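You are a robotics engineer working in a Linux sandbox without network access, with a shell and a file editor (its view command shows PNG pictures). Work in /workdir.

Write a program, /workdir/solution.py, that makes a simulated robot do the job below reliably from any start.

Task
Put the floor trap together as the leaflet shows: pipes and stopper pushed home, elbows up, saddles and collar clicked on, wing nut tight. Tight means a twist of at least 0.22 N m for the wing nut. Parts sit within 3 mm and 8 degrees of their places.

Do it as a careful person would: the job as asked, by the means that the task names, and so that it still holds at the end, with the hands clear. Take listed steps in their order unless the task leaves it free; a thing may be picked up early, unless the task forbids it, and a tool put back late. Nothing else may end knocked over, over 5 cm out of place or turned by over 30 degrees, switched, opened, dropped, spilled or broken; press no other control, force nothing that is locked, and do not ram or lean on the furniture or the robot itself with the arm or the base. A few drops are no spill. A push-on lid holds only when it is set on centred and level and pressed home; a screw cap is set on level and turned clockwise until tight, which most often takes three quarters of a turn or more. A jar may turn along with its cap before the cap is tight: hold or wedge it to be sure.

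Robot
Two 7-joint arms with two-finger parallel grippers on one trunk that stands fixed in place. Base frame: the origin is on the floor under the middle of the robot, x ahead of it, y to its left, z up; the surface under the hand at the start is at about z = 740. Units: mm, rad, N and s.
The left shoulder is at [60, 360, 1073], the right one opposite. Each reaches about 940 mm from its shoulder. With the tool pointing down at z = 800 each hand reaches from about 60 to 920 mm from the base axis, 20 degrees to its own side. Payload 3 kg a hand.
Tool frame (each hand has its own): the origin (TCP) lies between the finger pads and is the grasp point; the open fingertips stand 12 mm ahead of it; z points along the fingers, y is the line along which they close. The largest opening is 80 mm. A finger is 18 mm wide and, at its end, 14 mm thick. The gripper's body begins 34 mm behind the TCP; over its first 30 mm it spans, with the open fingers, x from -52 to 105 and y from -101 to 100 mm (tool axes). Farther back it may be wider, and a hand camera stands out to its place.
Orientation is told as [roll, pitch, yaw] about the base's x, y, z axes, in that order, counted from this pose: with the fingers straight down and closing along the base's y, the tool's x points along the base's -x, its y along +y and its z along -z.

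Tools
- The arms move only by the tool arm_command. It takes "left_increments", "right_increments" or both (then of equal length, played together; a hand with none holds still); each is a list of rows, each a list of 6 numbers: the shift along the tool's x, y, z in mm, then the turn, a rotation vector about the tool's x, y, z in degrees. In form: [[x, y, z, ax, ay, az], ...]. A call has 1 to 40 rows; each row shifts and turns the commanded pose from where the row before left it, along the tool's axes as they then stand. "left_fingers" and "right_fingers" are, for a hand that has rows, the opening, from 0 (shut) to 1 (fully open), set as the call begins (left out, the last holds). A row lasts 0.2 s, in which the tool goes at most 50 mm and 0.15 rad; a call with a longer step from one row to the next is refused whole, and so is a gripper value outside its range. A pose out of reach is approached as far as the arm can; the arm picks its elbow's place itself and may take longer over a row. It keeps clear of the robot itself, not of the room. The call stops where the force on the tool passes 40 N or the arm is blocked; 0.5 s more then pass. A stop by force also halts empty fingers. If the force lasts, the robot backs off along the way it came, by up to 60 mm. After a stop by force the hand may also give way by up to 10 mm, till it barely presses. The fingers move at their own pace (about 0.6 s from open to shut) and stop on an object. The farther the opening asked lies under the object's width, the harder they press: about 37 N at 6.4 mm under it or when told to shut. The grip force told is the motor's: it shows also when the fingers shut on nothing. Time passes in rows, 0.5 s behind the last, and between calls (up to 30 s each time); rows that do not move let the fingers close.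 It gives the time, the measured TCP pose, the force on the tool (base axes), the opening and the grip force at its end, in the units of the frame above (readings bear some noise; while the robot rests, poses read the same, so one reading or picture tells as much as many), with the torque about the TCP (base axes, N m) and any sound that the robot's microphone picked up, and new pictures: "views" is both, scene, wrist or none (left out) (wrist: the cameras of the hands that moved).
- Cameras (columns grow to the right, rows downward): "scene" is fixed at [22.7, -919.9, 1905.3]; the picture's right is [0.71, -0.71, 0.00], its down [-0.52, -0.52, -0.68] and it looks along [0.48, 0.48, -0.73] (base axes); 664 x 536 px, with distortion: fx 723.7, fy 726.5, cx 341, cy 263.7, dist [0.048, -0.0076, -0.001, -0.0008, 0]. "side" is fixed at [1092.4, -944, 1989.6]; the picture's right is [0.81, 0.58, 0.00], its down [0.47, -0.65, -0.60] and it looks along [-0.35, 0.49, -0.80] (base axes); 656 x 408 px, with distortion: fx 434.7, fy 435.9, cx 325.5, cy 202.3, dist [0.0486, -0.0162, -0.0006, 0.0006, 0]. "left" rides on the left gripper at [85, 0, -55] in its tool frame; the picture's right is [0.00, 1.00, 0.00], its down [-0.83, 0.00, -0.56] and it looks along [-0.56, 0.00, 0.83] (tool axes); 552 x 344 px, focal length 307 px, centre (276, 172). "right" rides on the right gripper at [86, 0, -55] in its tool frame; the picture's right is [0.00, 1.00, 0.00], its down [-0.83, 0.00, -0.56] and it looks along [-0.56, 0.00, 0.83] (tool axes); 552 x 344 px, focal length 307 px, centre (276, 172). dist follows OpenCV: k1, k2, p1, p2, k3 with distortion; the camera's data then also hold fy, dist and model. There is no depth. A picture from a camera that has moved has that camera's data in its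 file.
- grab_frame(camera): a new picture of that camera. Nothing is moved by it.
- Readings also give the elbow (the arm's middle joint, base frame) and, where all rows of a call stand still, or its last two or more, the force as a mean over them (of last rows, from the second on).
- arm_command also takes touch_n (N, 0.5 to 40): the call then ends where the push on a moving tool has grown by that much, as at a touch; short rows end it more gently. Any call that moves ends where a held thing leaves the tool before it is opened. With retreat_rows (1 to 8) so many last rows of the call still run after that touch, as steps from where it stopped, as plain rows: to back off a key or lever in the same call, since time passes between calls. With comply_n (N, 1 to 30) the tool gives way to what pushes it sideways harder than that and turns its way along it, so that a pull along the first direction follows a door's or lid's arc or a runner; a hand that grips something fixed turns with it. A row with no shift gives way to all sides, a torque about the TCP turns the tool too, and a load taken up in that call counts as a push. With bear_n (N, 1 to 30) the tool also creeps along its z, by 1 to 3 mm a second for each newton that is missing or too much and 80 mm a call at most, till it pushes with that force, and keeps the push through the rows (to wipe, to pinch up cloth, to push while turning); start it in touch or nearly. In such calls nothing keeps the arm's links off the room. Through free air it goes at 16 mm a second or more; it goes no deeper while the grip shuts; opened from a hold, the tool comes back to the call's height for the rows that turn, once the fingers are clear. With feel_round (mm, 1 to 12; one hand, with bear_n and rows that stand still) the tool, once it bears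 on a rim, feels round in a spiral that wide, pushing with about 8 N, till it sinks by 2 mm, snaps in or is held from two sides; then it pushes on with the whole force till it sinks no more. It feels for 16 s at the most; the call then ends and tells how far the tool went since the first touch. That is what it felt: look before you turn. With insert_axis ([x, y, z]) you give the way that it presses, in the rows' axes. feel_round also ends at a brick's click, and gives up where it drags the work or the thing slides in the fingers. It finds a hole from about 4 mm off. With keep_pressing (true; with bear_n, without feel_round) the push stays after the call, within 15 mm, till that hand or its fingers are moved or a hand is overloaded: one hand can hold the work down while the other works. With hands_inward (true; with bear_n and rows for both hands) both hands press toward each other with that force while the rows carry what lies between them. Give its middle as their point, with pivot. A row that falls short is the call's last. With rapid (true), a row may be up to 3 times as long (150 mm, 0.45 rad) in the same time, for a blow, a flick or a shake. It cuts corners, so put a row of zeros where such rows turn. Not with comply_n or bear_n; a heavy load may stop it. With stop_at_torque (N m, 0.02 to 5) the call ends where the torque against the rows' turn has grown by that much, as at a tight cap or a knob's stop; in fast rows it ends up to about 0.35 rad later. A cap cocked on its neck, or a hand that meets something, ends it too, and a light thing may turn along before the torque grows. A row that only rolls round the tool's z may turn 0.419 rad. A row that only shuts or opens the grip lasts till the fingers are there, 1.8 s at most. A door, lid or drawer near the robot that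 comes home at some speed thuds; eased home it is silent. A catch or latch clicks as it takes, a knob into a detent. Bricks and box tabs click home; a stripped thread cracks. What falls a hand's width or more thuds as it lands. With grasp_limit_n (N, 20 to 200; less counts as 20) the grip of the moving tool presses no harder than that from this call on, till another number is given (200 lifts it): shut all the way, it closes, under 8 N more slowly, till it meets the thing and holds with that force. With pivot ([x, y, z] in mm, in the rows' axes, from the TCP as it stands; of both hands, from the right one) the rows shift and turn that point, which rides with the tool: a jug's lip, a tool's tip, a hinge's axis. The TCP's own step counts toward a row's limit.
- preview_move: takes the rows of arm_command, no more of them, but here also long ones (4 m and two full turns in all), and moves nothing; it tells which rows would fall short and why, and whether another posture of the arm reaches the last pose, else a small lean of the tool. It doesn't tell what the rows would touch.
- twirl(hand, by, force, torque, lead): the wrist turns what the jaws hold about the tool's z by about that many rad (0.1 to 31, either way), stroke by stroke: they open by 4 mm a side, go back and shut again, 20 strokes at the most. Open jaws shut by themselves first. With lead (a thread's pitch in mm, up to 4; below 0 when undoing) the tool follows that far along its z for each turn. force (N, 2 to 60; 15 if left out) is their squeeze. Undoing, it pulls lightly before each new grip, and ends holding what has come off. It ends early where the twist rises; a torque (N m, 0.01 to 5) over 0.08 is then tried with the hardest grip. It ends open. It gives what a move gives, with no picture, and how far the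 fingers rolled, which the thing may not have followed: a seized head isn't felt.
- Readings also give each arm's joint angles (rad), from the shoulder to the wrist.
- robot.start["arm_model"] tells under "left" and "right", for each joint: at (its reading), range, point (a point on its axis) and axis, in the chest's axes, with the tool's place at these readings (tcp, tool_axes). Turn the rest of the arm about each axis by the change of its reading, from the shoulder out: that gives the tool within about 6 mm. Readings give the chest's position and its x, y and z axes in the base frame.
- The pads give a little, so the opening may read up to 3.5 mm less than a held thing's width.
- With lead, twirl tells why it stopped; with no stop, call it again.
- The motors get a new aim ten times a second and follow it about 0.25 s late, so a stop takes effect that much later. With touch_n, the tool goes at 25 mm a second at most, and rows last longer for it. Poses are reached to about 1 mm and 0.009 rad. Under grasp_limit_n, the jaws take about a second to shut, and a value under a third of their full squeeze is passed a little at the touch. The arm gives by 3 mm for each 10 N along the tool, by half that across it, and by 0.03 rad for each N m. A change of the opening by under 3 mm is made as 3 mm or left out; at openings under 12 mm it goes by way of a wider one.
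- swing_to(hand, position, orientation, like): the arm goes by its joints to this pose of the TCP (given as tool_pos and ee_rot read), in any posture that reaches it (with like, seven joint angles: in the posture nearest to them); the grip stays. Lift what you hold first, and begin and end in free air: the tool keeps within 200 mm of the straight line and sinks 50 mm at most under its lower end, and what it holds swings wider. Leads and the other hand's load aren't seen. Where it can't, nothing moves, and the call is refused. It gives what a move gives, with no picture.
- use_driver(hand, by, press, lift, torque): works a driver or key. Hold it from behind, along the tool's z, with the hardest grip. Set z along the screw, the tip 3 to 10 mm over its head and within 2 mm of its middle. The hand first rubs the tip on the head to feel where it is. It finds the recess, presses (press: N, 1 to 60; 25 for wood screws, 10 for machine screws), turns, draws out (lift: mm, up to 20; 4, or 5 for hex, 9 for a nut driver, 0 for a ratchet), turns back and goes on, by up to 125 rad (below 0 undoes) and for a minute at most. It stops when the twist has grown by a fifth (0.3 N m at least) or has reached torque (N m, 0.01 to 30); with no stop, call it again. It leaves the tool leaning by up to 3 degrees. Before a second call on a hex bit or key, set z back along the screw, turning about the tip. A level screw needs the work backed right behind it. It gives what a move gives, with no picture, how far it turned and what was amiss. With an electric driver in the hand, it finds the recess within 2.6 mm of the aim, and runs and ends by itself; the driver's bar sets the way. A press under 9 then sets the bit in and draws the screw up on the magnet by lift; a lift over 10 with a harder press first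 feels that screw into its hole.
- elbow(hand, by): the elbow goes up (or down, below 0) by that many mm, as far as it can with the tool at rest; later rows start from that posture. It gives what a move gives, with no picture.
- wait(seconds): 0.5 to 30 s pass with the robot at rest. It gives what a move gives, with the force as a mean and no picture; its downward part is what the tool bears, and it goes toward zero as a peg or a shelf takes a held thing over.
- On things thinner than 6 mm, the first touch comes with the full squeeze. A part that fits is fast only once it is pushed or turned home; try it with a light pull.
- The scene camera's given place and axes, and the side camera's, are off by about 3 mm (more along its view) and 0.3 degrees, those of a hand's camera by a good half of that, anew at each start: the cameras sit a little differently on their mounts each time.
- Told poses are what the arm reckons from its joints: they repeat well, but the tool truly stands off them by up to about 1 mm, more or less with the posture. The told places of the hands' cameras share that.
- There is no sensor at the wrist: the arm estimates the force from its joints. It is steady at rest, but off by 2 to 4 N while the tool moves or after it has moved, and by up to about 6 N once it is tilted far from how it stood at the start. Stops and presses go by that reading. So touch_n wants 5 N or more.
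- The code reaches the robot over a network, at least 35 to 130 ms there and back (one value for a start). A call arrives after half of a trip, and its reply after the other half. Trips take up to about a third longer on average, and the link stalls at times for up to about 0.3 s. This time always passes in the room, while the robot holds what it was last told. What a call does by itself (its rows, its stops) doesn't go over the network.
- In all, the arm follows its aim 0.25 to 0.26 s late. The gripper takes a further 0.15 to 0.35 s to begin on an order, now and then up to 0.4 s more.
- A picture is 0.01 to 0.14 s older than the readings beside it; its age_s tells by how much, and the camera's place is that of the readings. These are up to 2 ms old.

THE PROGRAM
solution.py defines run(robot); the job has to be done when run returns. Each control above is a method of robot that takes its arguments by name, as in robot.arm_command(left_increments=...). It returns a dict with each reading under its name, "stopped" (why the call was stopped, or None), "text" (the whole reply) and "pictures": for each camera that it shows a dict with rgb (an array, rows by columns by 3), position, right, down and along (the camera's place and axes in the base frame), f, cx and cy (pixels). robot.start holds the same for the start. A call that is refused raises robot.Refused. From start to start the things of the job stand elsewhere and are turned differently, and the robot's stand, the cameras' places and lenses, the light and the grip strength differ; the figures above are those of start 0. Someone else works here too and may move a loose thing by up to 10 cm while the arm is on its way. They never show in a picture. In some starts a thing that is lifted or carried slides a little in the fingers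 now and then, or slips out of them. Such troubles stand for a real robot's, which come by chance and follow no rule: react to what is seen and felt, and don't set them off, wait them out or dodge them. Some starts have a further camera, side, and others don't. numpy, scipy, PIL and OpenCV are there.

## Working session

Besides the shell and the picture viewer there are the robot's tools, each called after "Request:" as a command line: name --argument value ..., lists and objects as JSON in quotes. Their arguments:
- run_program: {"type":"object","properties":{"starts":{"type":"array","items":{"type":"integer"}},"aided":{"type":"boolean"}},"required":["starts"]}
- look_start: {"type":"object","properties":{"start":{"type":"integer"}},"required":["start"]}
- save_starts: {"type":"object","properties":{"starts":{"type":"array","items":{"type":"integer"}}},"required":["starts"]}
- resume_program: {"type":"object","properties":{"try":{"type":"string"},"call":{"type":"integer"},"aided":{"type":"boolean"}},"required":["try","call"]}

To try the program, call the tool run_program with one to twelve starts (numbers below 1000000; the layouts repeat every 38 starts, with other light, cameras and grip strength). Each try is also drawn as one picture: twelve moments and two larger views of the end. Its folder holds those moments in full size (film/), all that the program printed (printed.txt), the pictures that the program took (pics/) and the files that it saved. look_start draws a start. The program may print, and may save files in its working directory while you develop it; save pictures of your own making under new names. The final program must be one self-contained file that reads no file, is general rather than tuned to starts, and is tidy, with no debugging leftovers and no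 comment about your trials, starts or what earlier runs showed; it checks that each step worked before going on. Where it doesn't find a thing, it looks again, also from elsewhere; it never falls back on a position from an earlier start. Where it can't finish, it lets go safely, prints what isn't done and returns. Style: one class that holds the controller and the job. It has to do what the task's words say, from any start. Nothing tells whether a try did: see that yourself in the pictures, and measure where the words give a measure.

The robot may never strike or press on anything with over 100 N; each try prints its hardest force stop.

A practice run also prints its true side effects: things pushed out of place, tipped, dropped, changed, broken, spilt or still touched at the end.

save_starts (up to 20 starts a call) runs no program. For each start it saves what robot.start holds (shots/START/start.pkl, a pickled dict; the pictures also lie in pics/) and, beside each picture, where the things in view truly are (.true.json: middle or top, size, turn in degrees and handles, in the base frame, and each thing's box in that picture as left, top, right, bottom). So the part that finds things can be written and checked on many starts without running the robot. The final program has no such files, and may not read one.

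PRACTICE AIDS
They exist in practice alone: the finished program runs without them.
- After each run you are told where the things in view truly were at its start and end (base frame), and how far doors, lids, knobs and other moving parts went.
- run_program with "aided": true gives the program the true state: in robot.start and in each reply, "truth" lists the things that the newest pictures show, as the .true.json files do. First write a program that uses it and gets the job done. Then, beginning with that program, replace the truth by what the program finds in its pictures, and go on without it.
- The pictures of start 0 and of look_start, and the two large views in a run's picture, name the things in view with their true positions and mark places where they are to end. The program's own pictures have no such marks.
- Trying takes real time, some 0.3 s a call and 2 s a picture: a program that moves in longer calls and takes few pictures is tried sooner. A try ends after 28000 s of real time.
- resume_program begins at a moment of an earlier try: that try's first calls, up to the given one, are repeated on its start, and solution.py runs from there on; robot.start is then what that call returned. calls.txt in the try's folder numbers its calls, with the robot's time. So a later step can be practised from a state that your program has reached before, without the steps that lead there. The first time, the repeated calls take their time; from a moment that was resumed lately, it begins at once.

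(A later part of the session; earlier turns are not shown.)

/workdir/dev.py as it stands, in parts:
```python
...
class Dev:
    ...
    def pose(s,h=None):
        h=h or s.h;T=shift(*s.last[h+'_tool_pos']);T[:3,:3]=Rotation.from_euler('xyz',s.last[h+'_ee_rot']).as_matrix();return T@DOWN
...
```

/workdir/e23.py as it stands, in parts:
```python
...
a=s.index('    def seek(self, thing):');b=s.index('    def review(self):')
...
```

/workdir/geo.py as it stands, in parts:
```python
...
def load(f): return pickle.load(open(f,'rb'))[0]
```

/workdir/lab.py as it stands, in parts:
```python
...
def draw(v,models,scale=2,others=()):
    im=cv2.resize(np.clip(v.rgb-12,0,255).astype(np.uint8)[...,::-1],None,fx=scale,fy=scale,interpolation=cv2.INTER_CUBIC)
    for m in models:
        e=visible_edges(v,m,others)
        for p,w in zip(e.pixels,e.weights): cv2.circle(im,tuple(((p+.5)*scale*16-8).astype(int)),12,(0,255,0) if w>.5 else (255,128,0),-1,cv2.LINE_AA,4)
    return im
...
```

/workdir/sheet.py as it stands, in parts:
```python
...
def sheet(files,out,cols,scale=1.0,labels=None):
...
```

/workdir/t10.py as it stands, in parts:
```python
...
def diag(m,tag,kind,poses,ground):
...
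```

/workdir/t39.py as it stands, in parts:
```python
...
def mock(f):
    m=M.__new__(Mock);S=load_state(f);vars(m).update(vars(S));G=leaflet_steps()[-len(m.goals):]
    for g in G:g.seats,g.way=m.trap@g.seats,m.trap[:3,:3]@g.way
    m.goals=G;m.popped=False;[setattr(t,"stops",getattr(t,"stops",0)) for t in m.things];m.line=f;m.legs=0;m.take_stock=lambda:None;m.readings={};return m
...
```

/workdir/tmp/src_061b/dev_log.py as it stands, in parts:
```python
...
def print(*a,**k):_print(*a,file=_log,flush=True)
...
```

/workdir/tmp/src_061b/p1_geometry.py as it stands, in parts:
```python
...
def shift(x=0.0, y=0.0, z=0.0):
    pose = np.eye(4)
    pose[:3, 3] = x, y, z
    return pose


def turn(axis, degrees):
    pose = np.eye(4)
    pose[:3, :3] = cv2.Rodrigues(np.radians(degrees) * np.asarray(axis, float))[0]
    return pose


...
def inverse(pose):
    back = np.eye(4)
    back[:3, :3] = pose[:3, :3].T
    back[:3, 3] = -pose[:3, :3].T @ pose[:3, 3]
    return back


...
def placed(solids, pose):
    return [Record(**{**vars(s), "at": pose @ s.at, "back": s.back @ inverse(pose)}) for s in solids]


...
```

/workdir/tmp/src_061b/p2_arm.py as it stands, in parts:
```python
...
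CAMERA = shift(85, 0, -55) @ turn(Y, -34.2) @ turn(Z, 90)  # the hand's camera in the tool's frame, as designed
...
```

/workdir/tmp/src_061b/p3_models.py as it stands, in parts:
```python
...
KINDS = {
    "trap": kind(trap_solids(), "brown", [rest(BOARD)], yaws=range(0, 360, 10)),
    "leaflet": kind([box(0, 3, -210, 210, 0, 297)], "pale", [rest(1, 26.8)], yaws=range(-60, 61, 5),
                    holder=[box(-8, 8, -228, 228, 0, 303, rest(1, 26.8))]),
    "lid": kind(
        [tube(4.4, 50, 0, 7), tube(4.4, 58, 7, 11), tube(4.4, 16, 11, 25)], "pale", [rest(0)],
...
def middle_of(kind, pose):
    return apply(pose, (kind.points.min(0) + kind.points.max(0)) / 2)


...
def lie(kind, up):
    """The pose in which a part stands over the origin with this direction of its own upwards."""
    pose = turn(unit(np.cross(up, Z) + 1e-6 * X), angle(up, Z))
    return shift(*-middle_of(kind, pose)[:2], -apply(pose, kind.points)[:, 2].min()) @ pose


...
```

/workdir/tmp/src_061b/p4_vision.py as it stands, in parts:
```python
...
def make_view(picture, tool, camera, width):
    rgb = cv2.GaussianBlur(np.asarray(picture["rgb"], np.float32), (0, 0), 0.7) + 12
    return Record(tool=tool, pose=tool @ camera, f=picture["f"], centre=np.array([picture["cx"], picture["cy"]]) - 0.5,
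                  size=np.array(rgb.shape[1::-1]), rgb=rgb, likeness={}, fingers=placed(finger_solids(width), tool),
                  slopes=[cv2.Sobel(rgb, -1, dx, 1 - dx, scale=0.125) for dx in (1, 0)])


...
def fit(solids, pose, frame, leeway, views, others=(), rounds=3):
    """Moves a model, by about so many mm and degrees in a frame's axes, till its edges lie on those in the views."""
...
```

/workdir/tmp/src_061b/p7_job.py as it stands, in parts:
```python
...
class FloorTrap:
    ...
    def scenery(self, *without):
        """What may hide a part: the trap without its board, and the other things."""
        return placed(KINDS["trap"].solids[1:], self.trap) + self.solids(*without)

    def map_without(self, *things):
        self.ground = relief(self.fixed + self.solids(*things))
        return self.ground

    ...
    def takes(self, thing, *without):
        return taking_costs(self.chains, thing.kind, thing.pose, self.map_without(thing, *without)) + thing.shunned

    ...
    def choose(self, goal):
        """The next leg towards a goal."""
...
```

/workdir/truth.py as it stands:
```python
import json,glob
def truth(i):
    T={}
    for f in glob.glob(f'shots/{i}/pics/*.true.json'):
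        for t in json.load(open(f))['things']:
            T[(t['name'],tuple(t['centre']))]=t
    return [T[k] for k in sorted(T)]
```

```bash
cd /workdir && cat sheet.py; ls runs/061_start165/pics/*.png | tail -40 | xargs -n1 basename | tr '\n' ' '; echo; ls runs/061_start167/pics/*.png | xargs -n1 basename | tr '\n' ' '; sed -n 225,600p runs/061_start167/calls.txt | awk '{printf "%s:%s%s ", $1,$2,substr($4,1,1)}'
```

```text
import sys,cv2,numpy as np
def sheet(files,out,cols,scale=1.0,labels=None):
    ims=[cv2.imread(f) if isinstance(f,str) else f for f in files]
    ims=[cv2.resize(i,None,fx=scale,fy=scale,interpolation=cv2.INTER_AREA if scale<1 else cv2.INTER_CUBIC) for i in ims]
    h=max(i.shape[0] for i in ims);w=max(i.shape[1] for i in ims)
    rows=(len(ims)+cols-1)//cols
    S=np.zeros((rows*h,cols*w,3),np.uint8)
    for k,i in enumerate(ims):
        if labels: cv2.putText(i,str(labels[k]),(4,16),0,0.55,(0,255,255),2)
        S[k//cols*h:k//cols*h+i.shape[0],k%cols*w:k%cols*w+i.shape[1]]=i
    cv2.imwrite(out,S)
if __name__=='__main__':
    sheet(sys.argv[4:],sys.argv[1],int(sys.argv[2]),float(sys.argv[3]),[f.split('/')[-1][:-4] for f in sys.argv[4:]])
487_left.png 509_right.png 511_right.png 518_right.png 529_right.png 531_right.png 537_right.png 539_right.png 561_left.png 563_left.png 571_left.png 584_right.png 586_right.png 592_right.png 594_right.png 613_right.png 621_left.png 623_left.png 629_left.png 631_left.png 654_left.png 658_left.png 660_left.png 666_left.png 668_left.png 689_left.png 696_right.png 698_right.png 705_right.png 707_right.png 719_right.png 744_right.png 746_right.png 754_right.png 756_right.png 770_right.png 774_right.png 776_right.png 783_right.png 785_right.png 
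000_left.png 000_right.png 000_scene.png 000_side.png 012_right.png 016_right.png 021_right.png 025_right.png 029_right.png 033_right.png 041_left.png 044_left.png 050_left.png 054_left.png 058_left.png 061_left.png 071_right.png 075_right.png 078_right.png 083_right.png 087_right.png 091_right.png 100_left.png 103_left.png 108_left.png 111_left.png 116_left.png 119_left.png 128_right.png 130_right.png 138_right.png 141_right.png 147_right.png 157_left.png 159_left.png 167_left.png 169_left.png 187_left.png 189_left.png 197_left.png 199_left.png 220_right.png 222_right.png 233_right.png 237_right.png 241_right.png 244_right.png 247_right.png 251_right.png 258_left.png 261_left.png 265_left.png 269_left.png 272_left.png 275_left.png 279_left.png 282_left.png 286_left.png 290_left.png 313_left.png 316_left.png 321_left.png 325_left.png 338_left.png 341_left.png 346_left.png 350_left.png 363_left.png 366_left.png 370_left.png 375_left.png 388_left.png 391_left.png 395_left.png 399_left.png 412_left.png 415_left.png 419_left.png 423_left.png 436_left.png 439_left.png 443_left.png 447_left.png 460_left.png 463_left.png 467_left.png 471_left.png 484_left.png 487_left.png 491_left.png 495_left.png 508_left.png 511_left.png 515_left.png 519_left.png 532_left.png 535_left.png 539_left.png 543_left.png 556_left.png 559_left.png 563_left.png 567_left.png 580_left.png 583_left.png 587_left.png 591_left.png 604_left.png 607_left.png 611_left.png 615_left.png 628_left.png 631_left.png 635_left.png 639_left.png 225:465.1s 226:465.9a 227:466.0g 228:473.5a 229:474.3a 230:474.4g 231:478.5a 232:479.3a 233:479.3g 234:483.5a 235:484.3a 236:484.3g 237:487.9a 238:492.1a 239:492.9a 240:492.9g 241:497.1a 242:497.9a 243:497.9g 244:502.1a 245:502.9a 246:502.9g 247:507.1a 248:508.3s 249:509.1a 250:509.1g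 251:538.2a 252:545.8a 253:547.0s 254:547.8a 255:555.3a 256:556.8s 257:557.7a 258:561.0a 259:563.4a 260:564.3a 261:566.9a 262:567.6a 263:569.2a 264:570.7a 265:578.3a 266:579.8s 267:580.5a 268:585.3a 269:586.8s 270:587.6a 271:587.6g 272:591.8a 273:592.6a 274:592.6g 275:596.8a 276:598.0s 277:598.7a 278:598.8g 279:603.0a 280:604.0s 281:604.8a 282:604.8g 283:637.0a 284:641.4a 285:642.1a 286:645.3a 287:647.7a 288:648.4a 289:650.0a 290:652.2a 291:658.4a 292:660.1s 293:660.8a 294:660.9g 295:665.1a 296:665.8a 297:665.9g 298:670.1a 299:671.3s 300:672.1a 301:672.1g 302:676.3a 303:677.4s 304:678.2a 305:678.3g 306:710.6a 307:714.9a 308:715.7a 309:718.9a 310:721.3a 311:722.0a 312:723.4a 313:725.7a 314:731.6a 315:733.4s 316:734.1a 317:734.2g 318:738.4a 319:739.1a 320:739.2g 321:743.4a 322:744.6s 323:745.4a 324:745.4g 325:749.6a 326:750.8s 327:751.5a 328:751.6g 329:784.1a 330:788.3a 331:789.1a 332:792.2a 333:794.6a 334:795.4a 335:796.9a 336:799.2a 337:805.2a 338:806.9s 339:807.8a 340:807.9g 341:812.0a 342:812.8a 343:812.9g 344:817.2a 345:818.4s 346:819.2a 347:819.2g 348:823.4a 349:824.5s 350:825.3a 351:825.3g 352:857.5a 353:861.7a 354:862.4a 355:865.6a 356:868.0a 357:868.7a 358:870.1a 359:872.3a 360:878.3a 361:880.0s 362:880.8a 363:880.8g 364:885.0a 365:885.8a 366:885.8g 367:890.0a 368:891.3s 369:892.0a 370:892.1g 371:896.3a 372:897.4s 373:898.1a 374:898.2g 375:930.6a 376:934.7a 377:935.5a 378:938.6a 379:941.1a 380:941.8a 381:943.2a 382:945.4a 383:951.4a 384:953.1s 385:953.9a 386:954.0g 387:958.1a 388:958.9a 389:959.2g 390:963.3a 391:964.6s 392:965.3a 393:965.4g 394:969.6a 395:970.7s 396:971.5a 397:971.5g 398:1003.7a 399:1007.9a 400:1008.6a 401:1011.8a 402:1014.3a 403:1015.1a 404:1016.5a 405:1018.5a 406:1024.5a 407:1026.3s 408:1027.0a 409:1027.1g 410:1031.2a 411:1032.0a 412:1032.1g 413:1036.2a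 414:1037.5s 415:1038.2a 416:1038.3g 417:1042.5a 418:1043.7s 419:1044.5a 420:1044.5g 421:1077.3a 422:1081.5a 423:1082.2a 424:1085.4a 425:1088.0a 426:1088.8a 427:1090.4a 428:1092.4a 429:1098.4a 430:1100.1s 431:1100.9a 432:1101.0g 433:1105.2a 434:1105.9a 435:1106.0g 436:1110.2a 437:1111.4s 438:1112.2a 439:1112.2g 440:1116.4a 441:1117.5s 442:1118.3a 443:1118.3g 444:1150.7a 445:1154.9a 446:1155.7a 447:1158.9a 448:1161.1a 449:1161.8a 450:1163.4a 451:1165.5a 452:1171.4a 453:1173.2s 454:1174.0a 455:1174.0g 456:1178.2a 457:1179.0a 458:1179.0g 459:1183.2a 460:1184.4s 461:1185.2a 462:1185.2g 463:1189.4a 464:1190.5s 465:1191.3a 466:1191.4g 467:1223.5a 468:1227.7a 469:1228.5a 470:1231.6a 471:1234.2a 472:1234.9a 473:1236.5a 474:1238.6a 475:1244.6a 476:1246.3s 477:1247.1a 478:1247.1g 479:1251.3a 480:1252.1a 481:1252.1g 482:1256.3a 483:1257.6s 484:1258.3a 485:1258.4g 486:1262.8a 487:1264.0s 488:1264.7a 489:1264.8g 490:1297.2a 491:1301.3a 492:1302.1a 493:1305.5a 494:1307.7a 495:1308.5a 496:1310.2a 497:1312.2a 498:1318.2a 499:1319.9s 500:1320.7a 501:1320.7g 502:1324.9a 503:1325.7a 504:1325.7g 505:1330.0a 506:1331.2s 507:1332.0a 508:1332.1g 509:1336.2a 510:1337.4s 511:1338.1a 512:1338.2g 513:1370.3a 514:1374.5a 515:1375.3a 516:1378.6a 517:1380.8a 518:1381.5a 519:1382.9a 520:1385.1a 521:1391.3a 522:1393.1s 523:1393.8a 524:1393.9g 525:1398.1a 526:1398.8a 527:1398.9g 528:1403.2a 529:1404.4s 530:1405.2a 531:1405.2g 532:1409.4a 533:1410.5s 534:1411.3a 535:1411.3g 536:1443.9a 537:1448.1a 538:1448.8a 539:1452.0a 540:1454.2a 541:1455.0a 542:1456.3a 543:1458.4a 544:1464.4a 545:1466.1s 546:1466.9a 547:1466.9g 548:1471.1a 549:1471.9a 550:1471.9g 551:1476.1a 552:1477.3s 553:1478.1a 554:1478.2g 555:1482.3a 556:1483.5s 557:1484.2a 558:1484.3g 559:1516.2a 560:1520.4a 561:1521.2a 562:1524.3a 563:1526.5a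 564:1527.3a 565:1528.9a 566:1530.9a 567:1536.9a 568:1538.7s 569:1539.4a 570:1539.5g 571:1543.7a 572:1544.4a 573:1544.5g 574:1548.7a 575:1549.9s 576:1550.7a 577:1550.7g 578:1554.9a 579:1556.0s 580:1556.8a 581:1556.8g 582:1589.0a 583:1593.2a 584:1594.0a 585:1597.3a 586:1599.5a 587:1600.3a 588:1601.8a 589:1606.0a 590:1607.4s 591:1608.2a 
```

```bash
cd /workdir && P=runs/061_start165/pics; python3 sheet.py tmp/s1.png 3 0.8 $P/629_left.png $P/631_left.png $P/654_left.png $P/666_left.png $P/668_left.png $P/689_left.png $P/754_right.png $P/783_right.png $P/785_right.png; P=runs/061_start167/pics; python3 sheet.py tmp/s2.png 3 0.8 $P/222_right.png $P/233_right.png $P/279_left.png $P/282_left.png $P/286_left.png $P/290_left.png $P/313_left.png $P/325_left.png $P/639_left.png
```

```text
(no output)
```

View /workdir/tmp/s1.png

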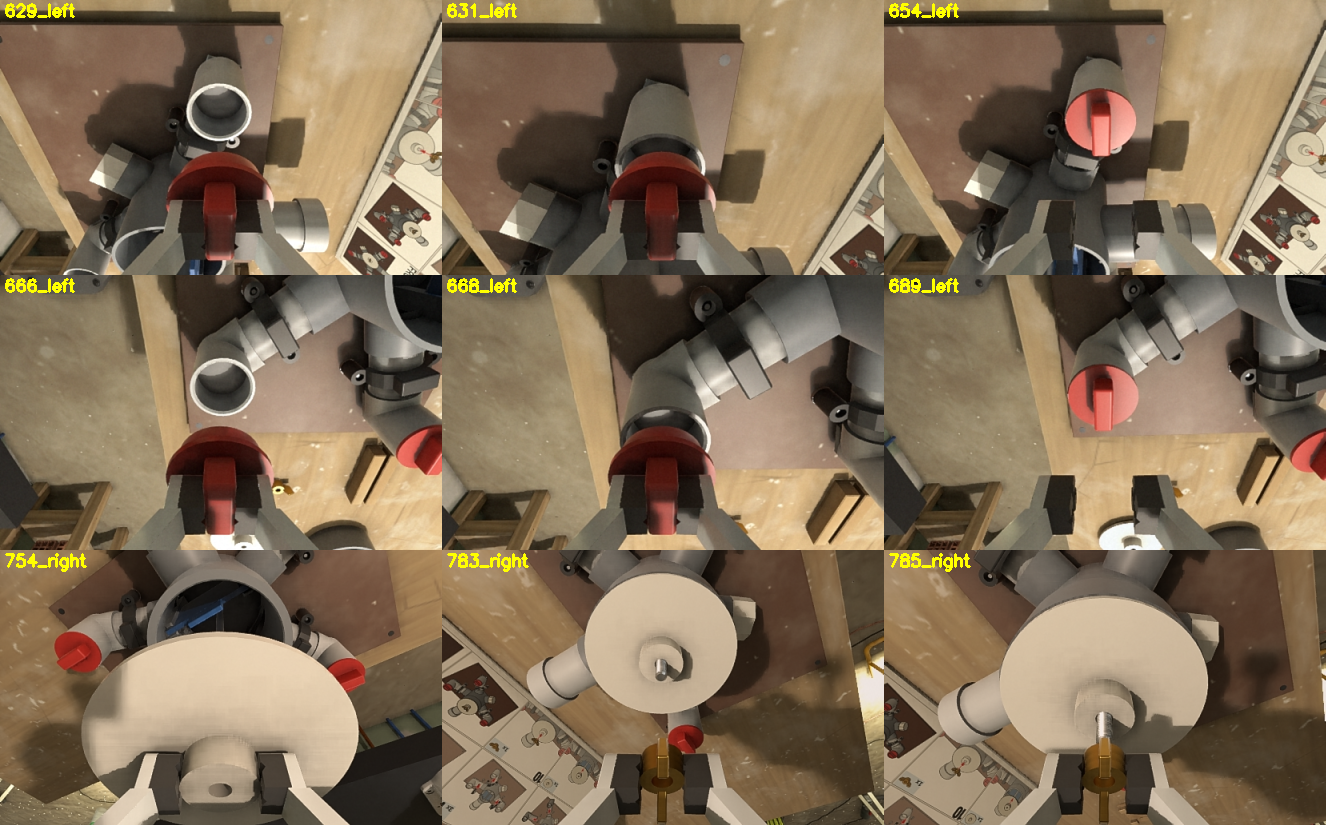

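View /workdir/tmp/s2.png

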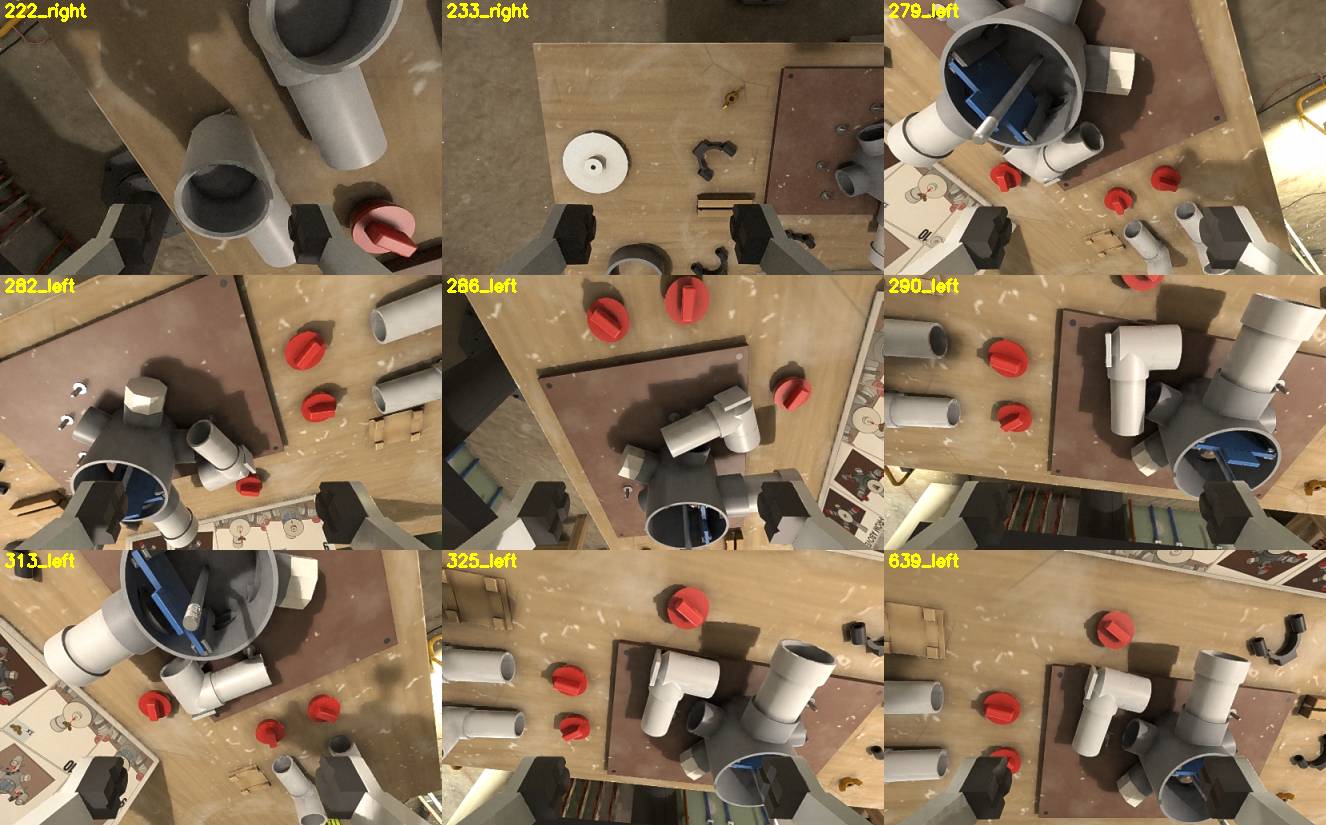

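```bash
cd /workdir && ls -d runs/*start129 runs/*start15; grep -n "TAKE" runs/046_start129/log.txt | head -8; ls runs/046_start129/state_* | head -50 | xargs -n1 basename | tr '\n' ' '; cat t10.py | head -60; cat src/dev_log.py
```

```text
runs/023_start15
runs/046_start129
6:#98 t197 TAKE baffle r [ 732. -305.  787.] cost 0.6 w32 lean 8>10 sw [0. 0. 0.] home
17:#119 t270 TAKE outlet l [768. 344. 771.] cost 2.5 w50 lean 2>30 sw [0. 0. 0.] home
27:#149 t319 TAKE stopper l [824. 226. 763.] cost 2.6 w45 lean 20>20 sw [0. 0. 0.] home
37:#177 t360 TAKE branch r [515. 304. 776.] cost 5.0 w47 lean 13>10 sw [0. 0. 0.] home
47:#213 t419 TAKE branch l [689. 361. 776.] cost 1.9 w47 lean 3>0 sw [0. 0. 0.] home
57:#249 t468 TAKE branch l [587. 360. 776.] cost 1.1 w47 lean 3>0 sw [0. 0. 0.] home
67:#282 t513 TAKE saddle r [ 821. -164.  748.] cost 12.8 w28 lean 16>75 sw [0. 0. 0.] [ 520. -500.  740.]
71:#302 t554 TAKE saddle r [ 520. -500.  769.] cost 0.8 w28 lean 10>10 sw [0. 0. 0.] home
state_119.pkl state_149.pkl state_177.pkl state_213.pkl state_249.pkl state_282.pkl state_302.pkl state_333.pkl state_350.pkl state_383.pkl state_403.pkl state_422.pkl state_451.pkl state_494.pkl state_531.pkl state_565.pkl state_609.pkl state_639.pkl state_650.pkl state_98.pkl from t9 import *
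def diag(m,tag,kind,poses,ground):
    g=grips_of(kind);own=np.array([own_costs(kind,p) for p in poses]);r,c=np.nonzero(np.isfinite(own));tools=poses[r]@g.tool[c]
    pts,mm=hand_points(tools,g.opening[c],g.width[c]);hr=headroom(ground,pts,mm);hb=hr[:,mm==1].min(1);hf=hr[:,mm==0].min(1)
    line='%s grips %d own %d body %d fingers %d both %d'%(tag,len(g.tool),len(r),(hb>=0).sum(),(hf>=0).sum(),((hb>=0)&(hf>=0)).sum())
    k=(hb>=0)&(hf>=0)
    for h,ch in zip('rl',m.chains):
        q,ok=postures(ch,tools);a=arm_room(ground,*arm_balls(ch,q));line+=' | %s ik %d +hand %d +arm %d'%(h,ok.sum(),(ok&k).sum(),(ok&k&(a>=0)).sum())
        if (ok&k).any() and not (ok&k&(a>=0)).any():line+=' best %.0f'%a[ok&k].max()
    print(line)
class M(Mock):
    def advance(self,goal):
        self.n=getattr(self,'n',0)+1 if getattr(self,'g',None) is goal else 0;self.g=goal
        if self.n>3:self.recover()
        return super().advance(goal)
    def recover(self):
        g=self.goals[0];th=self.loose(g.seats[0,:3,3],g.name)[0];ground=self.map_without(th)
        print(self.line);print(g.name,(inverse(self.trap)@th.pose)[:3,3],'yaw %.0f'%heading(th.pose[:3,1]));diag(self,'  take',th.kind,th.pose[None],ground);diag(self,'  seat',th.kind,g.seats,ground);diag(self,'  entry',th.kind,shift(*-g.way*(g.depth+8))@g.seats,ground)
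        im=np.clip((self.map_without()[0]-740)*2,0,255).astype(np.uint8)[50:370,65:715][::-1,::-1];ims.append(cv2.applyColorMap(im,cv2.COLORMAP_TURBO))
        raise SystemError
if __name__=='__main__':
  ims=[]
  for s in map(int,sys.argv[1:]):
    m=M(Record(start=st));m.s=s
    try:m.assemble()
    except SystemError:pass
  if ims:sheet(ims,'tmp/a.png',2,1.1,sys.argv[1:])


# ================= DEV =================
import pickle,time,os,io,traceback
_log=open('log.txt','w');_print=print
def print(*a,**k):_print(*a,file=_log,flush=True)
np.set_printoptions(precision=1,suppress=True,linewidth=200)
class _P(pickle.Pickler):
    def persistent_id(self,o):
        return next((n for n,k in KINDS.items() if k is o),None) if isinstance(o,Record) else None
class _U(pickle.Unpickler):
    def persistent_load(self,n):return KINDS[n]
class _Robot:
    def __init__(s,r):s.r=r;s.start=r.start;s.Refused=r.Refused;s.n=0;s.pics=0;s.tag=''
    def __getattr__(s,name):
        def call(**k):
            try:out=getattr(s.r,name)(**k)
            except s.r.Refused as e:
                print('   #%d %s REFUSED %s'%(s.n,name,str(e)[:200]));raise
            finally:s.n+=1
            if name=="grab_frame":
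                s.pics+=1
                if "heard" in out["text"]:print("   #%d grab %s"%(s.n,out["text"][:300]))
                if s.pics==1:print("   grab keys",list(out))
                return out
            x=' | '.join(l for l in out['text'].split('\n') if 'out of reach' in l or not l.startswith(('clock','left','right_','right j','chest','pictures','stops so','stopped','hardest press')))
            h=k.get('hand') or ('left' if 'left_increments' in k else 'right' if 'right_increments' in k else s.h);s.h=h
            if 'out of reach' in x:print('    joints',out[h+'_joint angles'],out[h+'_ee_rot'],out[h+'_elbow'])
            if out['stopped'] or x or s.tag:
                print('   #%d %s %s %s F%s T%.2f w%.1f %s %s'%(s.n,s.tag or name,h[0],np.array(out[h+'_tool_pos']),np.array(out[h+'_wrist_force']).round().astype(int),out[h+'_wrist_torque'][2],out[h+'_gripper_width'],(out['stopped'] or '').replace('stopped in ','').replace('the force on the tool ','F ').replace(' hand)',')').replace('; the commanded pose is now the measured one','')[:110],x[:200]))
            return out
        return call
def _draw(v,models,name,others=()):
    im=cv2.resize(np.clip(v.rgb-12,0,255).astype(np.uint8)[...,::-1],None,fx=1.5,fy=1.5,interpolation=cv2.INTER_CUBIC)
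    for m,col in zip(models,((0,255,0),(255,0,255),(0,255,255))):
        for p in visible_edges(v,m,others).pixels: cv2.circle(im,tuple(((p+.5)*24-8).astype(int)),10,col,-1,cv2.LINE_AA,4)
    cv2.imwrite(name+'.jpg',im[::-1,::-1],[cv2.IMWRITE_JPEG_QUALITY,85])
_fit=fit;_fits=[]
def fit(*a,**k):
    r=_fit(*a,**k);_fits.append(r);del _fits[:-4];return r
class Dev(FloorTrap):
    def say(s,*a):print('#%d t%.0f'%(s.robot.n,s.readings['clock']),*a,flush=True)
    def look(s,arm):
        s.view=super().look(arm);return s.view
    def take_stock(s):
        if RESUME:
            d=_U(open('/workdir/runs/%s/state_%d.pkl'%RESUME,'rb')).load();r=s.readings;vars(s).update(d);s.readings={**s.readings,**r};s.chains=[a.chain for a in s.arms];s.robot.n=RESUME[1];G=leaflet_steps()[-len(s.goals):]
            for g in G:g.seats,g.way=s.trap@g.seats,s.trap[:3,:3]@g.way
            s.goals=G;s.popped=bool(POP)
            for g in leaflet_steps()[:-len(G)]:
                g.seats,g.way=s.trap@g.seats,s.trap[:3,:3]@g.way;min((t for t in s.things if t.kind is g.kind and not t.loose),key=lambda t:norm(t.pose[:3,3]-g.seats[0,:3,3])).goal=g
            for t in s.things:t.goal=getattr(t,'goal',None)
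            for a in s.arms:a.opening=getattr(a,"opening",80.0)
            for t in s.things:t.sought=0;t.stops=getattr(t,"stops",0);t.shunned=getattr(t,"shunned",0)
            return
        super().take_stock()
        s.say('trap',s.trap[:3,3],'%.2f'%heading(s.trap[:3,0]),'cpu %.0f'%time.process_time())
        for a in s.arms:print('  ',a.hand,'mount',difference(CAMERA,a.camera).round(2).tolist(),'bias',a.bias[:3,3]+(a.bias[:3,:3]-np.eye(3))@s.trap[:3,3])
        print('  ',' '.join('%s%s'%(t.name[:3],'LOST' if t.lost else middle_of(t.kind,t.pose).round().astype(int)) for t in s.things))
    def search(s,kind,views,count=1,fallen=False,near=None):
        R=super().search(kind,views,count,fallen,near);n=next(n for n,k in KINDS.items() if k is kind)
        if len(views)<14 or min([r.score for r in R]+[len(R)==count])<0.55:
            s.say('search',n,len(views),' '.join('%.2f%s%s'%(r.score,middle_of(kind,r.pose).round().astype(int),r.pose[2,:3].round(1)) for r in R))
            _P(open('views_%d.pkl'%s.robot.n,'wb')).dump(([Record(**{**vars(v),'rgb':(v.rgb-12).round().clip(0,255).astype(np.uint8),'slopes':None,'likeness':{}}) for v in views],s.things,s.trap))
        return R
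    def search_trap(s,kind,views):
        R=super().search_trap(kind,views);n=next(n for n,k in KINDS.items() if k is kind)
        s.say('search ON TRAP',n,len(views),' '.join('%.2f%s%s'%(r.score,middle_of(kind,r.pose).round().astype(int),r.pose[2,:3].round(1)) for r in R))
        _P(open('views_%d.pkl'%s.robot.n,'wb')).dump(([Record(**{**vars(v),'rgb':(v.rgb-12).round().clip(0,255).astype(np.uint8),'slopes':None,'likeness':{}}) for v in views],s.things,s.trap))
        return R
    def descend(s,arm,pose,*a):
        j,r=postures(arm.chain,[inverse(arm.bias)@pose])
        if j[0,3]<0.8:print('    descend plan',j[0].round(3).tolist(),r,'now',s.reading(arm,'joint angles').tolist(),'wrist dist %.1f'%norm(apply(inverse(arm.bias)@pose,-207*Z)-arm.chain.points[0]))
        return super().descend(arm,pose,*a)
    def recover(s):
        if STOP=='recover':raise SystemError
        super().recover()
    def shove(s,arm,leg):
        s.say('SHOVE',leg.drags,leg.thing.name,arm.hand,'cost %.1f lean %.0f'%(leg.cost,leaning(leg.start)),leg.start[:3,3],leg.stroke);s.tagged('shove',super().shove,arm,leg)
    def mend(s):
        s.say('MEND');super().mend()
    def review(s):
        super().review();s.say('review lost:',[t.name for t in s.things if t.lost])
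    def seek(s,t):
        super().seek(t);s.say('seek',t.name,'LOST' if t.lost else '%s tilt %.0f'%(middle_of(t.kind,t.pose).round(),off_rest(t.kind,t.pose)))
    def advance(s,goal):
        _P(open('state_%d.pkl'%s.robot.n,'wb')).dump({k:({a:b for a,b in v.items() if a!='pictures'} if k=='readings' else v) for k,v in vars(s).items() if k not in('robot','view','ground')})
        if STOP and goal.name==STOP:raise SystemError
        if DROP and DROP[0]==(goal.name,'flip'):
            [s.seek(t) for t in s.things if t.lost and t.loose]
            DROP.pop(0);th=s.loose(s.trap[:3,3],goal.name)[0];k=th.kind;L,R=k.lies,k.rests;k.lies=k.rests=np.array([lie(k,-Z)])
            leg=righting(s.chains,th,s.takes(th),s.trap,s.ground);k.lies,k.rests=L,R;s.say('DROP flip',leaning(leg.end@DOWN))
            if s.take(th,leg):s.withdraw(s.arms[leg.arm],goal);s.tagged('flip',s.set_down,s.arms[leg.arm],leg.end)
            return False
        return super().advance(goal)
    def take(s,thing,leg):
        G=grips_of(thing.kind);g=G.tool[leg.grip];p=thing.pose;s.n0=s.robot.n
        s.say('TAKE',thing.name,'rl'[leg.arm],middle_of(thing.kind,p).round(),'cost %.1f w%.0f lean %.0f>%.0f sw %s'%(leg.cost,G.width[leg.grip],leaning(p@g),leaning(leg.end@g),leg.swerve),'home' if leg.last else leg.end[:3,3].round())
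        try:return super().take(thing,leg)
        finally:
            print('   seen',difference(shift(*p[:3,3]),thing.pose@inverse(p)@shift(*p[:3,3]))[[0,1,5]],'q%.2f'%_fits[-1].quality,'w',s.reading(s.arms[leg.arm],'gripper_width'))
            if hasattr(s,'view'):_draw(s.view,[placed(thing.kind.solids,thing.pose)],'d%04d_take_%s'%(s.robot.n,thing.name))
    def see_held(s,arm,view):
        g=arm.grip;super().see_held(arm,view);t=s.tool(arm)
        print('   held',difference(inverse(g)@g,inverse(arm.grip@shift(z=PAD))@g@shift(z=PAD)),'q',' '.join('%.2f/%d'%(f.quality,f.seen) for f in _fits[-2:]))
        _draw(view,[placed(arm.held.kind.solids,t@inverse(arm.grip))],'d%04d_held_%s'%(s.robot.n,arm.held.name))
    def see_seat(s,arm,view,seat):
        r=super().see_seat(arm,view,seat);print('   seat',r[:3,3],'q%.2f/%d'%(_fits[-1].quality,_fits[-1].seen))
        held=placed(arm.held.kind.solids,s.tool(arm)@inverse(arm.grip));rest=placed(placed(KINDS['trap'].solids,s.trap)+s.solids(*(t for t in s.things if t.loose)),r)
        _draw(view,[held,rest],'d%04d_held_%s'%(s.robot.n,arm.held.name),held+rest);return r
    def tagged(s,tag,f,*a):
        old,s.robot.tag=s.robot.tag,tag
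        try:return f(*a)
        finally:s.robot.tag=old
    def enter(s,arm,goal,end):
        r=s.tagged('enter',super().enter,arm,goal,end);print('   ahead %.1f'%s.ahead(arm,goal.way,end),r);return r
    def push(s,arm,way,end,most):
        n=s.robot.n;super().push(arm,way,end,most);print('   push',s.snapped,'calls',s.robot.n-n,'F',s.reading(arm,'wrist_force'),'ahead %.1f'%s.ahead(arm,way,end))
    def screw(s,*a):
        r=s.tagged('screw',super().screw,*a);print('   tight',r);return r
    def press(s,thing,goal):
        p=pressing(s.chains,goal,thing.pose,s.map_without());s.say('PRESS',thing.name,'rl'[p.arm],'cost %.1f lean %.0f'%(p.cost,leaning(p.tool)));return super().press(thing,goal)
    def shortfall(s,arm,thing,goal):
        home=thing.pose.copy()
        try:r=super().shortfall(arm,thing,goal);print('   short %.1f'%r);return r
        finally:
            f=_fits[-1];print('   verify',f.moved,'q%.2f/%d'%(f.quality,f.seen));_draw(s.view,[placed(thing.kind.solids,home),placed(thing.kind.solids,f.pose)],'d%04d_done_%s'%(s.robot.n,thing.name))
    def line_up(s,arm,goal,seat):
        todo=[d for d in DROP if d[0]==goal.name]
        if todo and todo[0][1]=='skip':
            DROP.remove(todo[0]);todo=[]
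        if todo and todo[0][1]=='seat':
            DROP.remove(todo[0]);_,_,d,h=todo[0];s.say('DROP',todo[0]);s.travel(arm,shift(*d,h)@shift(*-goal.way*(goal.depth+8))@seat@arm.grip)
            th=arm.held;th.pose=s.tool(arm)@inverse(arm.grip);arm.held=None;th.lost=True;s.fingers(arm,arm.opening+10 if arm.opening<70 else 80);raise Setback('dev drop')
        if todo:
            DROP.remove(todo[0]);_,lean,roll,h=todo[0];s.say('DROP',todo[0]);t=s.aimed(arm);p=t[:3,3]+h*Z
            to=shift(*p)@turn(t[:3,1],lean)@turn(t[:3,0],roll)@shift(*-t[:3,3])@t
            s.glide(arm,shift(z=h)@t);s.move(arm,to);th=arm.held;th.pose=s.tool(arm)@inverse(arm.grip);arm.held=None;th.lost=True;s.fingers(arm,80);raise Setback('dev drop')
        return super().line_up(arm,goal,seat)
def run(robot):
    d=Dev(_Robot(robot))
    try:d.assemble()
    except SystemError:pass
    except Exception:print(traceback.format_exc());raise
    d.say('end pics',d.robot.pics,'cpu %.0f'%time.process_time())
```

```bash
cd /workdir && cat t9.py; cat lab.py; cat runs/061_start167/pics/286_left.json; cat t55.py
```

```text
from lab import *
from truth import truth
st=pickle.load(open('shots/0/start.pkl','rb'))
class Mock(FloorTrap):
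    def take_stock(self):
        T=truth(self.s);self.trap=true_trap(T);self.fixed=placed(KINDS['trap'].solids,self.trap);self.line=''
        self.things=[Record(name=NAMES[t['name']],kind=KINDS[NAMES[t['name']]],pose=true_poses(t)[0],judged=None,sought=0,shunned=0,stops=0,goal=None,lost=False,loose=t['name']!='leaflet') for t in T]
        if not any(t.name=='leaflet' for t in self.things): self.things.append(Record(name='leaflet',kind=KINDS['leaflet'],pose=shift(*(self.trap[:2,3]+[240,30]),740)@KINDS['leaflet'].rests[0],lost=False,loose=False,sought=0))
        for t in self.things:self.fixed+=placed(t.kind.holder,t.pose@inverse(t.kind.rests[0]))
        for g in self.goals:g.seats,g.way=self.trap@g.seats,self.trap[:3,:3]@g.way
        self.goals=[g for i,g in enumerate(self.goals) if sum(t.kind is g.kind for t in self.things)>sum(h.kind is g.kind for h in self.goals[:i])]
        self.line='%2d (%d,%d) n%d'%(self.s,*self.trap[:2,3],len(self.things));self.legs=0
    def take(self,thing,leg):
        g=grips_of(thing.kind).tool[leg.grip];self.legs+=1
        self.line+=' %s%s:%s%.0f(%d>%d)%s'%('' if thing.kind is self.goals[0].kind else '*',thing.name[:3],'rl'[leg.arm],leg.cost,leaning(thing.pose@g),leaning(leg.end@g),'s%d,%d,%.1f'%tuple(leg.swerve) if leg.swerve.any() else '');self.line+='B'*int(own_costs(thing.kind,thing.pose)[leg.grip]>=BENEATH)+'b'*int(own_costs(thing.kind,leg.end)[leg.grip]>=BENEATH) if 1 else '';arm=self.arms[leg.arm];arm.held=thing;arm.grip=g;self.map_without(thing);return True
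    def fly(self,arm,end):
        a,b=middle_of(arm.held.kind,arm.held.pose),end[:3,3];r=exposure(self.trap,self.ground,a,b);self.H=getattr(self,'H',[])+[(arm.held.name,r,r,norm(a-b))];self.line+='h%.1f'%r
    def set_down(self,arm,pose):self.fly(arm,shift(z=40)@pose);arm.held.pose=pose;arm.held=None
    def fit_in(self,arm,goal,seat):self.fly(arm,shift(z=60)@shift(*-goal.way*(goal.depth+8))@seat);t=arm.held;t.pose=shift(z=-goal.drop)@seat;t.loose=False;arm.held=None
    def secure(self,arm,goal):return True
    def withdraw(self,arm,goal):return True
    def haul(self,arm,leg):leg.tow.load.pose=shift(*0.92*leg.tow.haul)@leg.tow.load.pose;self.line+='HAUL%s'%leg.tow.haul.round()
    def shove(self,arm,leg):leg.thing.pose=leg.end;self.line+=' %s%s%.0f/%d%s'%('DRAG' if leg.drags else 'SHOVE','rl'[leg.arm],leg.cost,leaning(leg.start),leg.stroke.round().astype(int))
    def park(self,arm):pass
    def recover(self):raise SystemError
if __name__=='__main__':
  import io,contextlib
  for s in [int(a) for a in sys.argv[1:]] or range(38):
    m=Mock(Record(start=st,Refused=KeyError));m.s=s;t0=time.time();o=io.StringIO()
    with contextlib.redirect_stdout(o):
        try:m.assemble()
        except SystemError:pass
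    print(m.line,'HAZ %.1f %.1f %.1f %d'%(sum(h[1] for h in m.H),sum(h[2] for h in m.H),sum(h[2] for h in m.H if h[0]=='saddle'),sum(h[3] for h in m.H)),'legs',m.legs,'t%.0f'%(time.time()-t0),'' if 'put together' in o.getvalue() else '!!! '+o.getvalue().strip(),flush=True)
import glob,pickle,time,sys
for _f in sorted(glob.glob('/workdir/src/p[1-7]*.py')): exec(compile(open(_f).read(),_f,'exec'))
from sheet import sheet
np.set_printoptions(precision=2,suppress=True,linewidth=200)
NAMES={'test bung':'bung','siphon baffle':'baffle','sealing lid':'lid','inlet branch':'branch','pipe saddle':'saddle','blanking stopper':'stopper','outlet pipe':'outlet','riser collar':'collar','wing nut':'nut','leaflet':'leaflet'}
STARTS=[0,1,10,12,17,21,24,28]
def survey(s):
    st,shots,things=pickle.load(open(f'/workdir/runs/014_start{s}/survey.pkl','rb'));V=[]
    for h,tag,tool,q,pic in shots:
        v=make_view(pic,tool,CAMERA,80);v.told=v.pose;v.hand=h;v.tag=tag;v.q=np.array(q);v.tool=tool;V.append(v)
    return st,V,things
def true_poses(t):
    """candidate model poses for a truth record"""
    n=NAMES[t['name']];k=KINDS[n];c=np.array(t['centre']);y=t['yaw']
    def at(yaw,r,off):
        R=turn(Z,yaw)@r;o=c-R[:3,:3]@np.array(off,float);return shift(o[0],o[1],TABLE)@R
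    if n=='branch': return [at(y-90,k.rests[0],(-37,0,13.5))]
    if n in('outlet','stopper'): return [at(y-90,k.rests[0],(0,0,0))]
    if n=='baffle': return [at(a,k.rests[0],(0,0,43)) for a in(0,180)]
    if n=='leaflet': return [at(y+90,k.rests[0],(0,0,148))]
    if n=='saddle': return [at(y+a,k.rests[int(c[2]>760)],(0,0,29)) for a in(0,180,90,-90)]
    return [at(y,k.rests[0],(0,0,0))]
def true_trap(things):
    b=[t for t in things if t['name']=='siphon baffle'][0];return shift(b['centre'][0]-87,b['centre'][1]+275,752)
def draw(v,models,scale=2,others=()):
    im=cv2.resize(np.clip(v.rgb-12,0,255).astype(np.uint8)[...,::-1],None,fx=scale,fy=scale,interpolation=cv2.INTER_CUBIC)
    for m in models:
        e=visible_edges(v,m,others)
        for p,w in zip(e.pixels,e.weights): cv2.circle(im,tuple(((p+.5)*scale*16-8).astype(int)),12,(0,255,0) if w>.5 else (255,128,0),-1,cv2.LINE_AA,4)
    return im
def calibrated(s):
    st,V,things=survey(s);cal=pickle.load(open('/workdir/tmp/cal.pkl','rb'))
    for v in V:v.pose=v.told@nudge(cal[s,v.hand][0])
    return st,V,things,{h:cal[s,h][1] for h in('left','right')}
class _U(pickle.Unpickler):
    def persistent_load(self,n):return KINDS[n]
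def load_views(f):
    V,things,trap=_U(open('/workdir/runs/'+f,'rb')).load()
    for v in V:
        v.rgb=v.rgb.astype(np.float32)+12;v.slopes=[cv2.Sobel(v.rgb,-1,dx,1-dx,scale=0.125) for dx in (1,0)]
    return V,things,trap
def load_state(f):
    s=FloorTrap.__new__(FloorTrap);vars(s).update(_U(open('/workdir/runs/'+f,'rb')).load());s.chains=[a.chain for a in s.arms];s.map_without();return s

class _P(pickle.Pickler):
    def persistent_id(self,o):
        return next((n for n,k in KINDS.items() if k is o),None) if isinstance(o,Record) else None
{"position": [665.0, 281.5, 1038.9], "right": [0.9856, -0.1689, -0.0053], "down": [-0.1366, -0.8153, 0.5626], "along": [-0.0993, -0.5537, -0.8268], "f": 307.1, "cx": 276.0, "cy": 172.0, "age_s": 0.049}import re,sys
import numpy as np
for f in sys.argv[1:]:
    L=[l for l in open(f) if ' legs ' in l];c=[float(x) for l in L for x in re.findall(r':[rl](\d+)\(',l)]
    print(f,len(L),'legs',len(c),'mean cost %.2f'%np.mean(c),'>25:',sum(x>25 for x in c),'>15:',sum(x>15 for x in c),'fail',[l[:2] for l in L if '!!!' in l],'haul',sum('HAUL' in l for l in L),'shove',sum('SHOVE' in l for l in L),'t',sum(int(re.search(r' t(\d+)',l[l.index(' legs '):])[1]) for l in L))
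    print('   hazard plain, lanes, saddles, length',np.mean([[float(x) for x in l.split('HAZ')[1].split()[:4]] for l in L],0).round(1))
```

```bash
cd /workdir && cat > t70.py <<'E'
from t39 import *
import json
def view_of(f):
    j=json.load(open(f[:-4]+'.json'));P=shift(*j['position']);P[:3,:3]=Rotation.from_matrix(np.transpose([j['right'],j['down'],j['along']])).as_matrix()
    j['rgb']=cv2.imread(f)[...,::-1];return make_view(j,P@inverse(CAMERA),CAMERA,80)
if __name__=='__main__':
  m=mock('046_start129/state_177.pkl');k=KINDS['branch'];th=min((t for t in m.things if t.name=='branch'),key=lambda t:t.pose[0,3])
  poses=[]
  for fs in ((279,282,286,290),(313,316,321,325),(628,631,635,639)):
    V=[view_of('runs/061_start167/pics/%d_left.png'%n) for n in fs];best=None
    for up in (Y,-Y):
      for yaw in range(0,360,15):
        P=shift(699,85,752)@turn(Z,yaw)@lie(k,up)
        f=fit(k.solids,P,shift(699,85,775),[9,9,4,6,6,9],V,m.scenery(th),3)
        if best is None or f.quality>best.quality:best=f
    print(best.quality,middle_of(k,best.pose),best.pose[:3,:4]);poses.append(best.pose)
  pickle.dump(poses,open('tmp/p167.pkl','wb'))
  sheet([draw(v,[placed(k.solids,best.pose)],1.2) for v in V],'tmp/a.png',2)
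  for P in poses:
    th.pose=P;diag(m,'take',k,P[None],m.map_without(th));print(m.takes(th).min())
    l=m.choose(m.goals[0]);print(l.thing.name,middle_of(l.thing.kind,l.thing.pose),l.cost,l.stroke,getattr(l,'drags',None),getattr(l,'start',np.eye(4))[:3,3])
E
export OMP_NUM_THREADS=1; time python3 t70.py
```

```text
0.6426719786872411 [693.73  69.39 782.51] [[  0.95   0.24   0.19 726.34]
 [  0.19   0.05  -0.98  89.52]
 [ -0.24   0.97   0.   773.43]]
0.627441349596896 [695.67  84.88 774.1 ] [[  1.    -0.    -0.08 733.61]
 [ -0.08   0.01  -1.    95.45]
 [  0.     1.     0.01 774.06]]
0.6365547984904266 [697.56  86.71 773.95] [[  0.99  -0.    -0.16 736.21]
 [ -0.16   0.01  -0.99  94.31]
 [  0.     1.     0.01 773.89]]
take grips 758 own 70 body 0 fingers 0 both 0 | r ik 42 +hand 0 +arm 0 | l ik 54 +hand 0 +arm 0
inf
branch [693.73  69.39 782.51] 8.935017553288136 [20.   34.64  0.  ] True [645.41  73.97 830.75]
take grips 758 own 74 body 3 fingers 12 both 0 | r ik 56 +hand 0 +arm 0 | l ik 47 +hand 0 +arm 0
inf
branch [695.67  84.88 774.1 ] 5.7819936488545185 [38.64 10.35  0.  ] False [603.07  64.49 788.42]
take grips 758 own 74 body 3 fingers 22 both 0 | r ik 52 +hand 0 +arm 0 | l ik 49 +hand 0 +arm 0
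inf
branch [697.56  86.71 773.95] 5.551842478968185 [38.64 10.35  0.  ] False [606.6   65.12 788.42]
real	0m53.107s
user	0m52.496s
sys	0m0.515s
```

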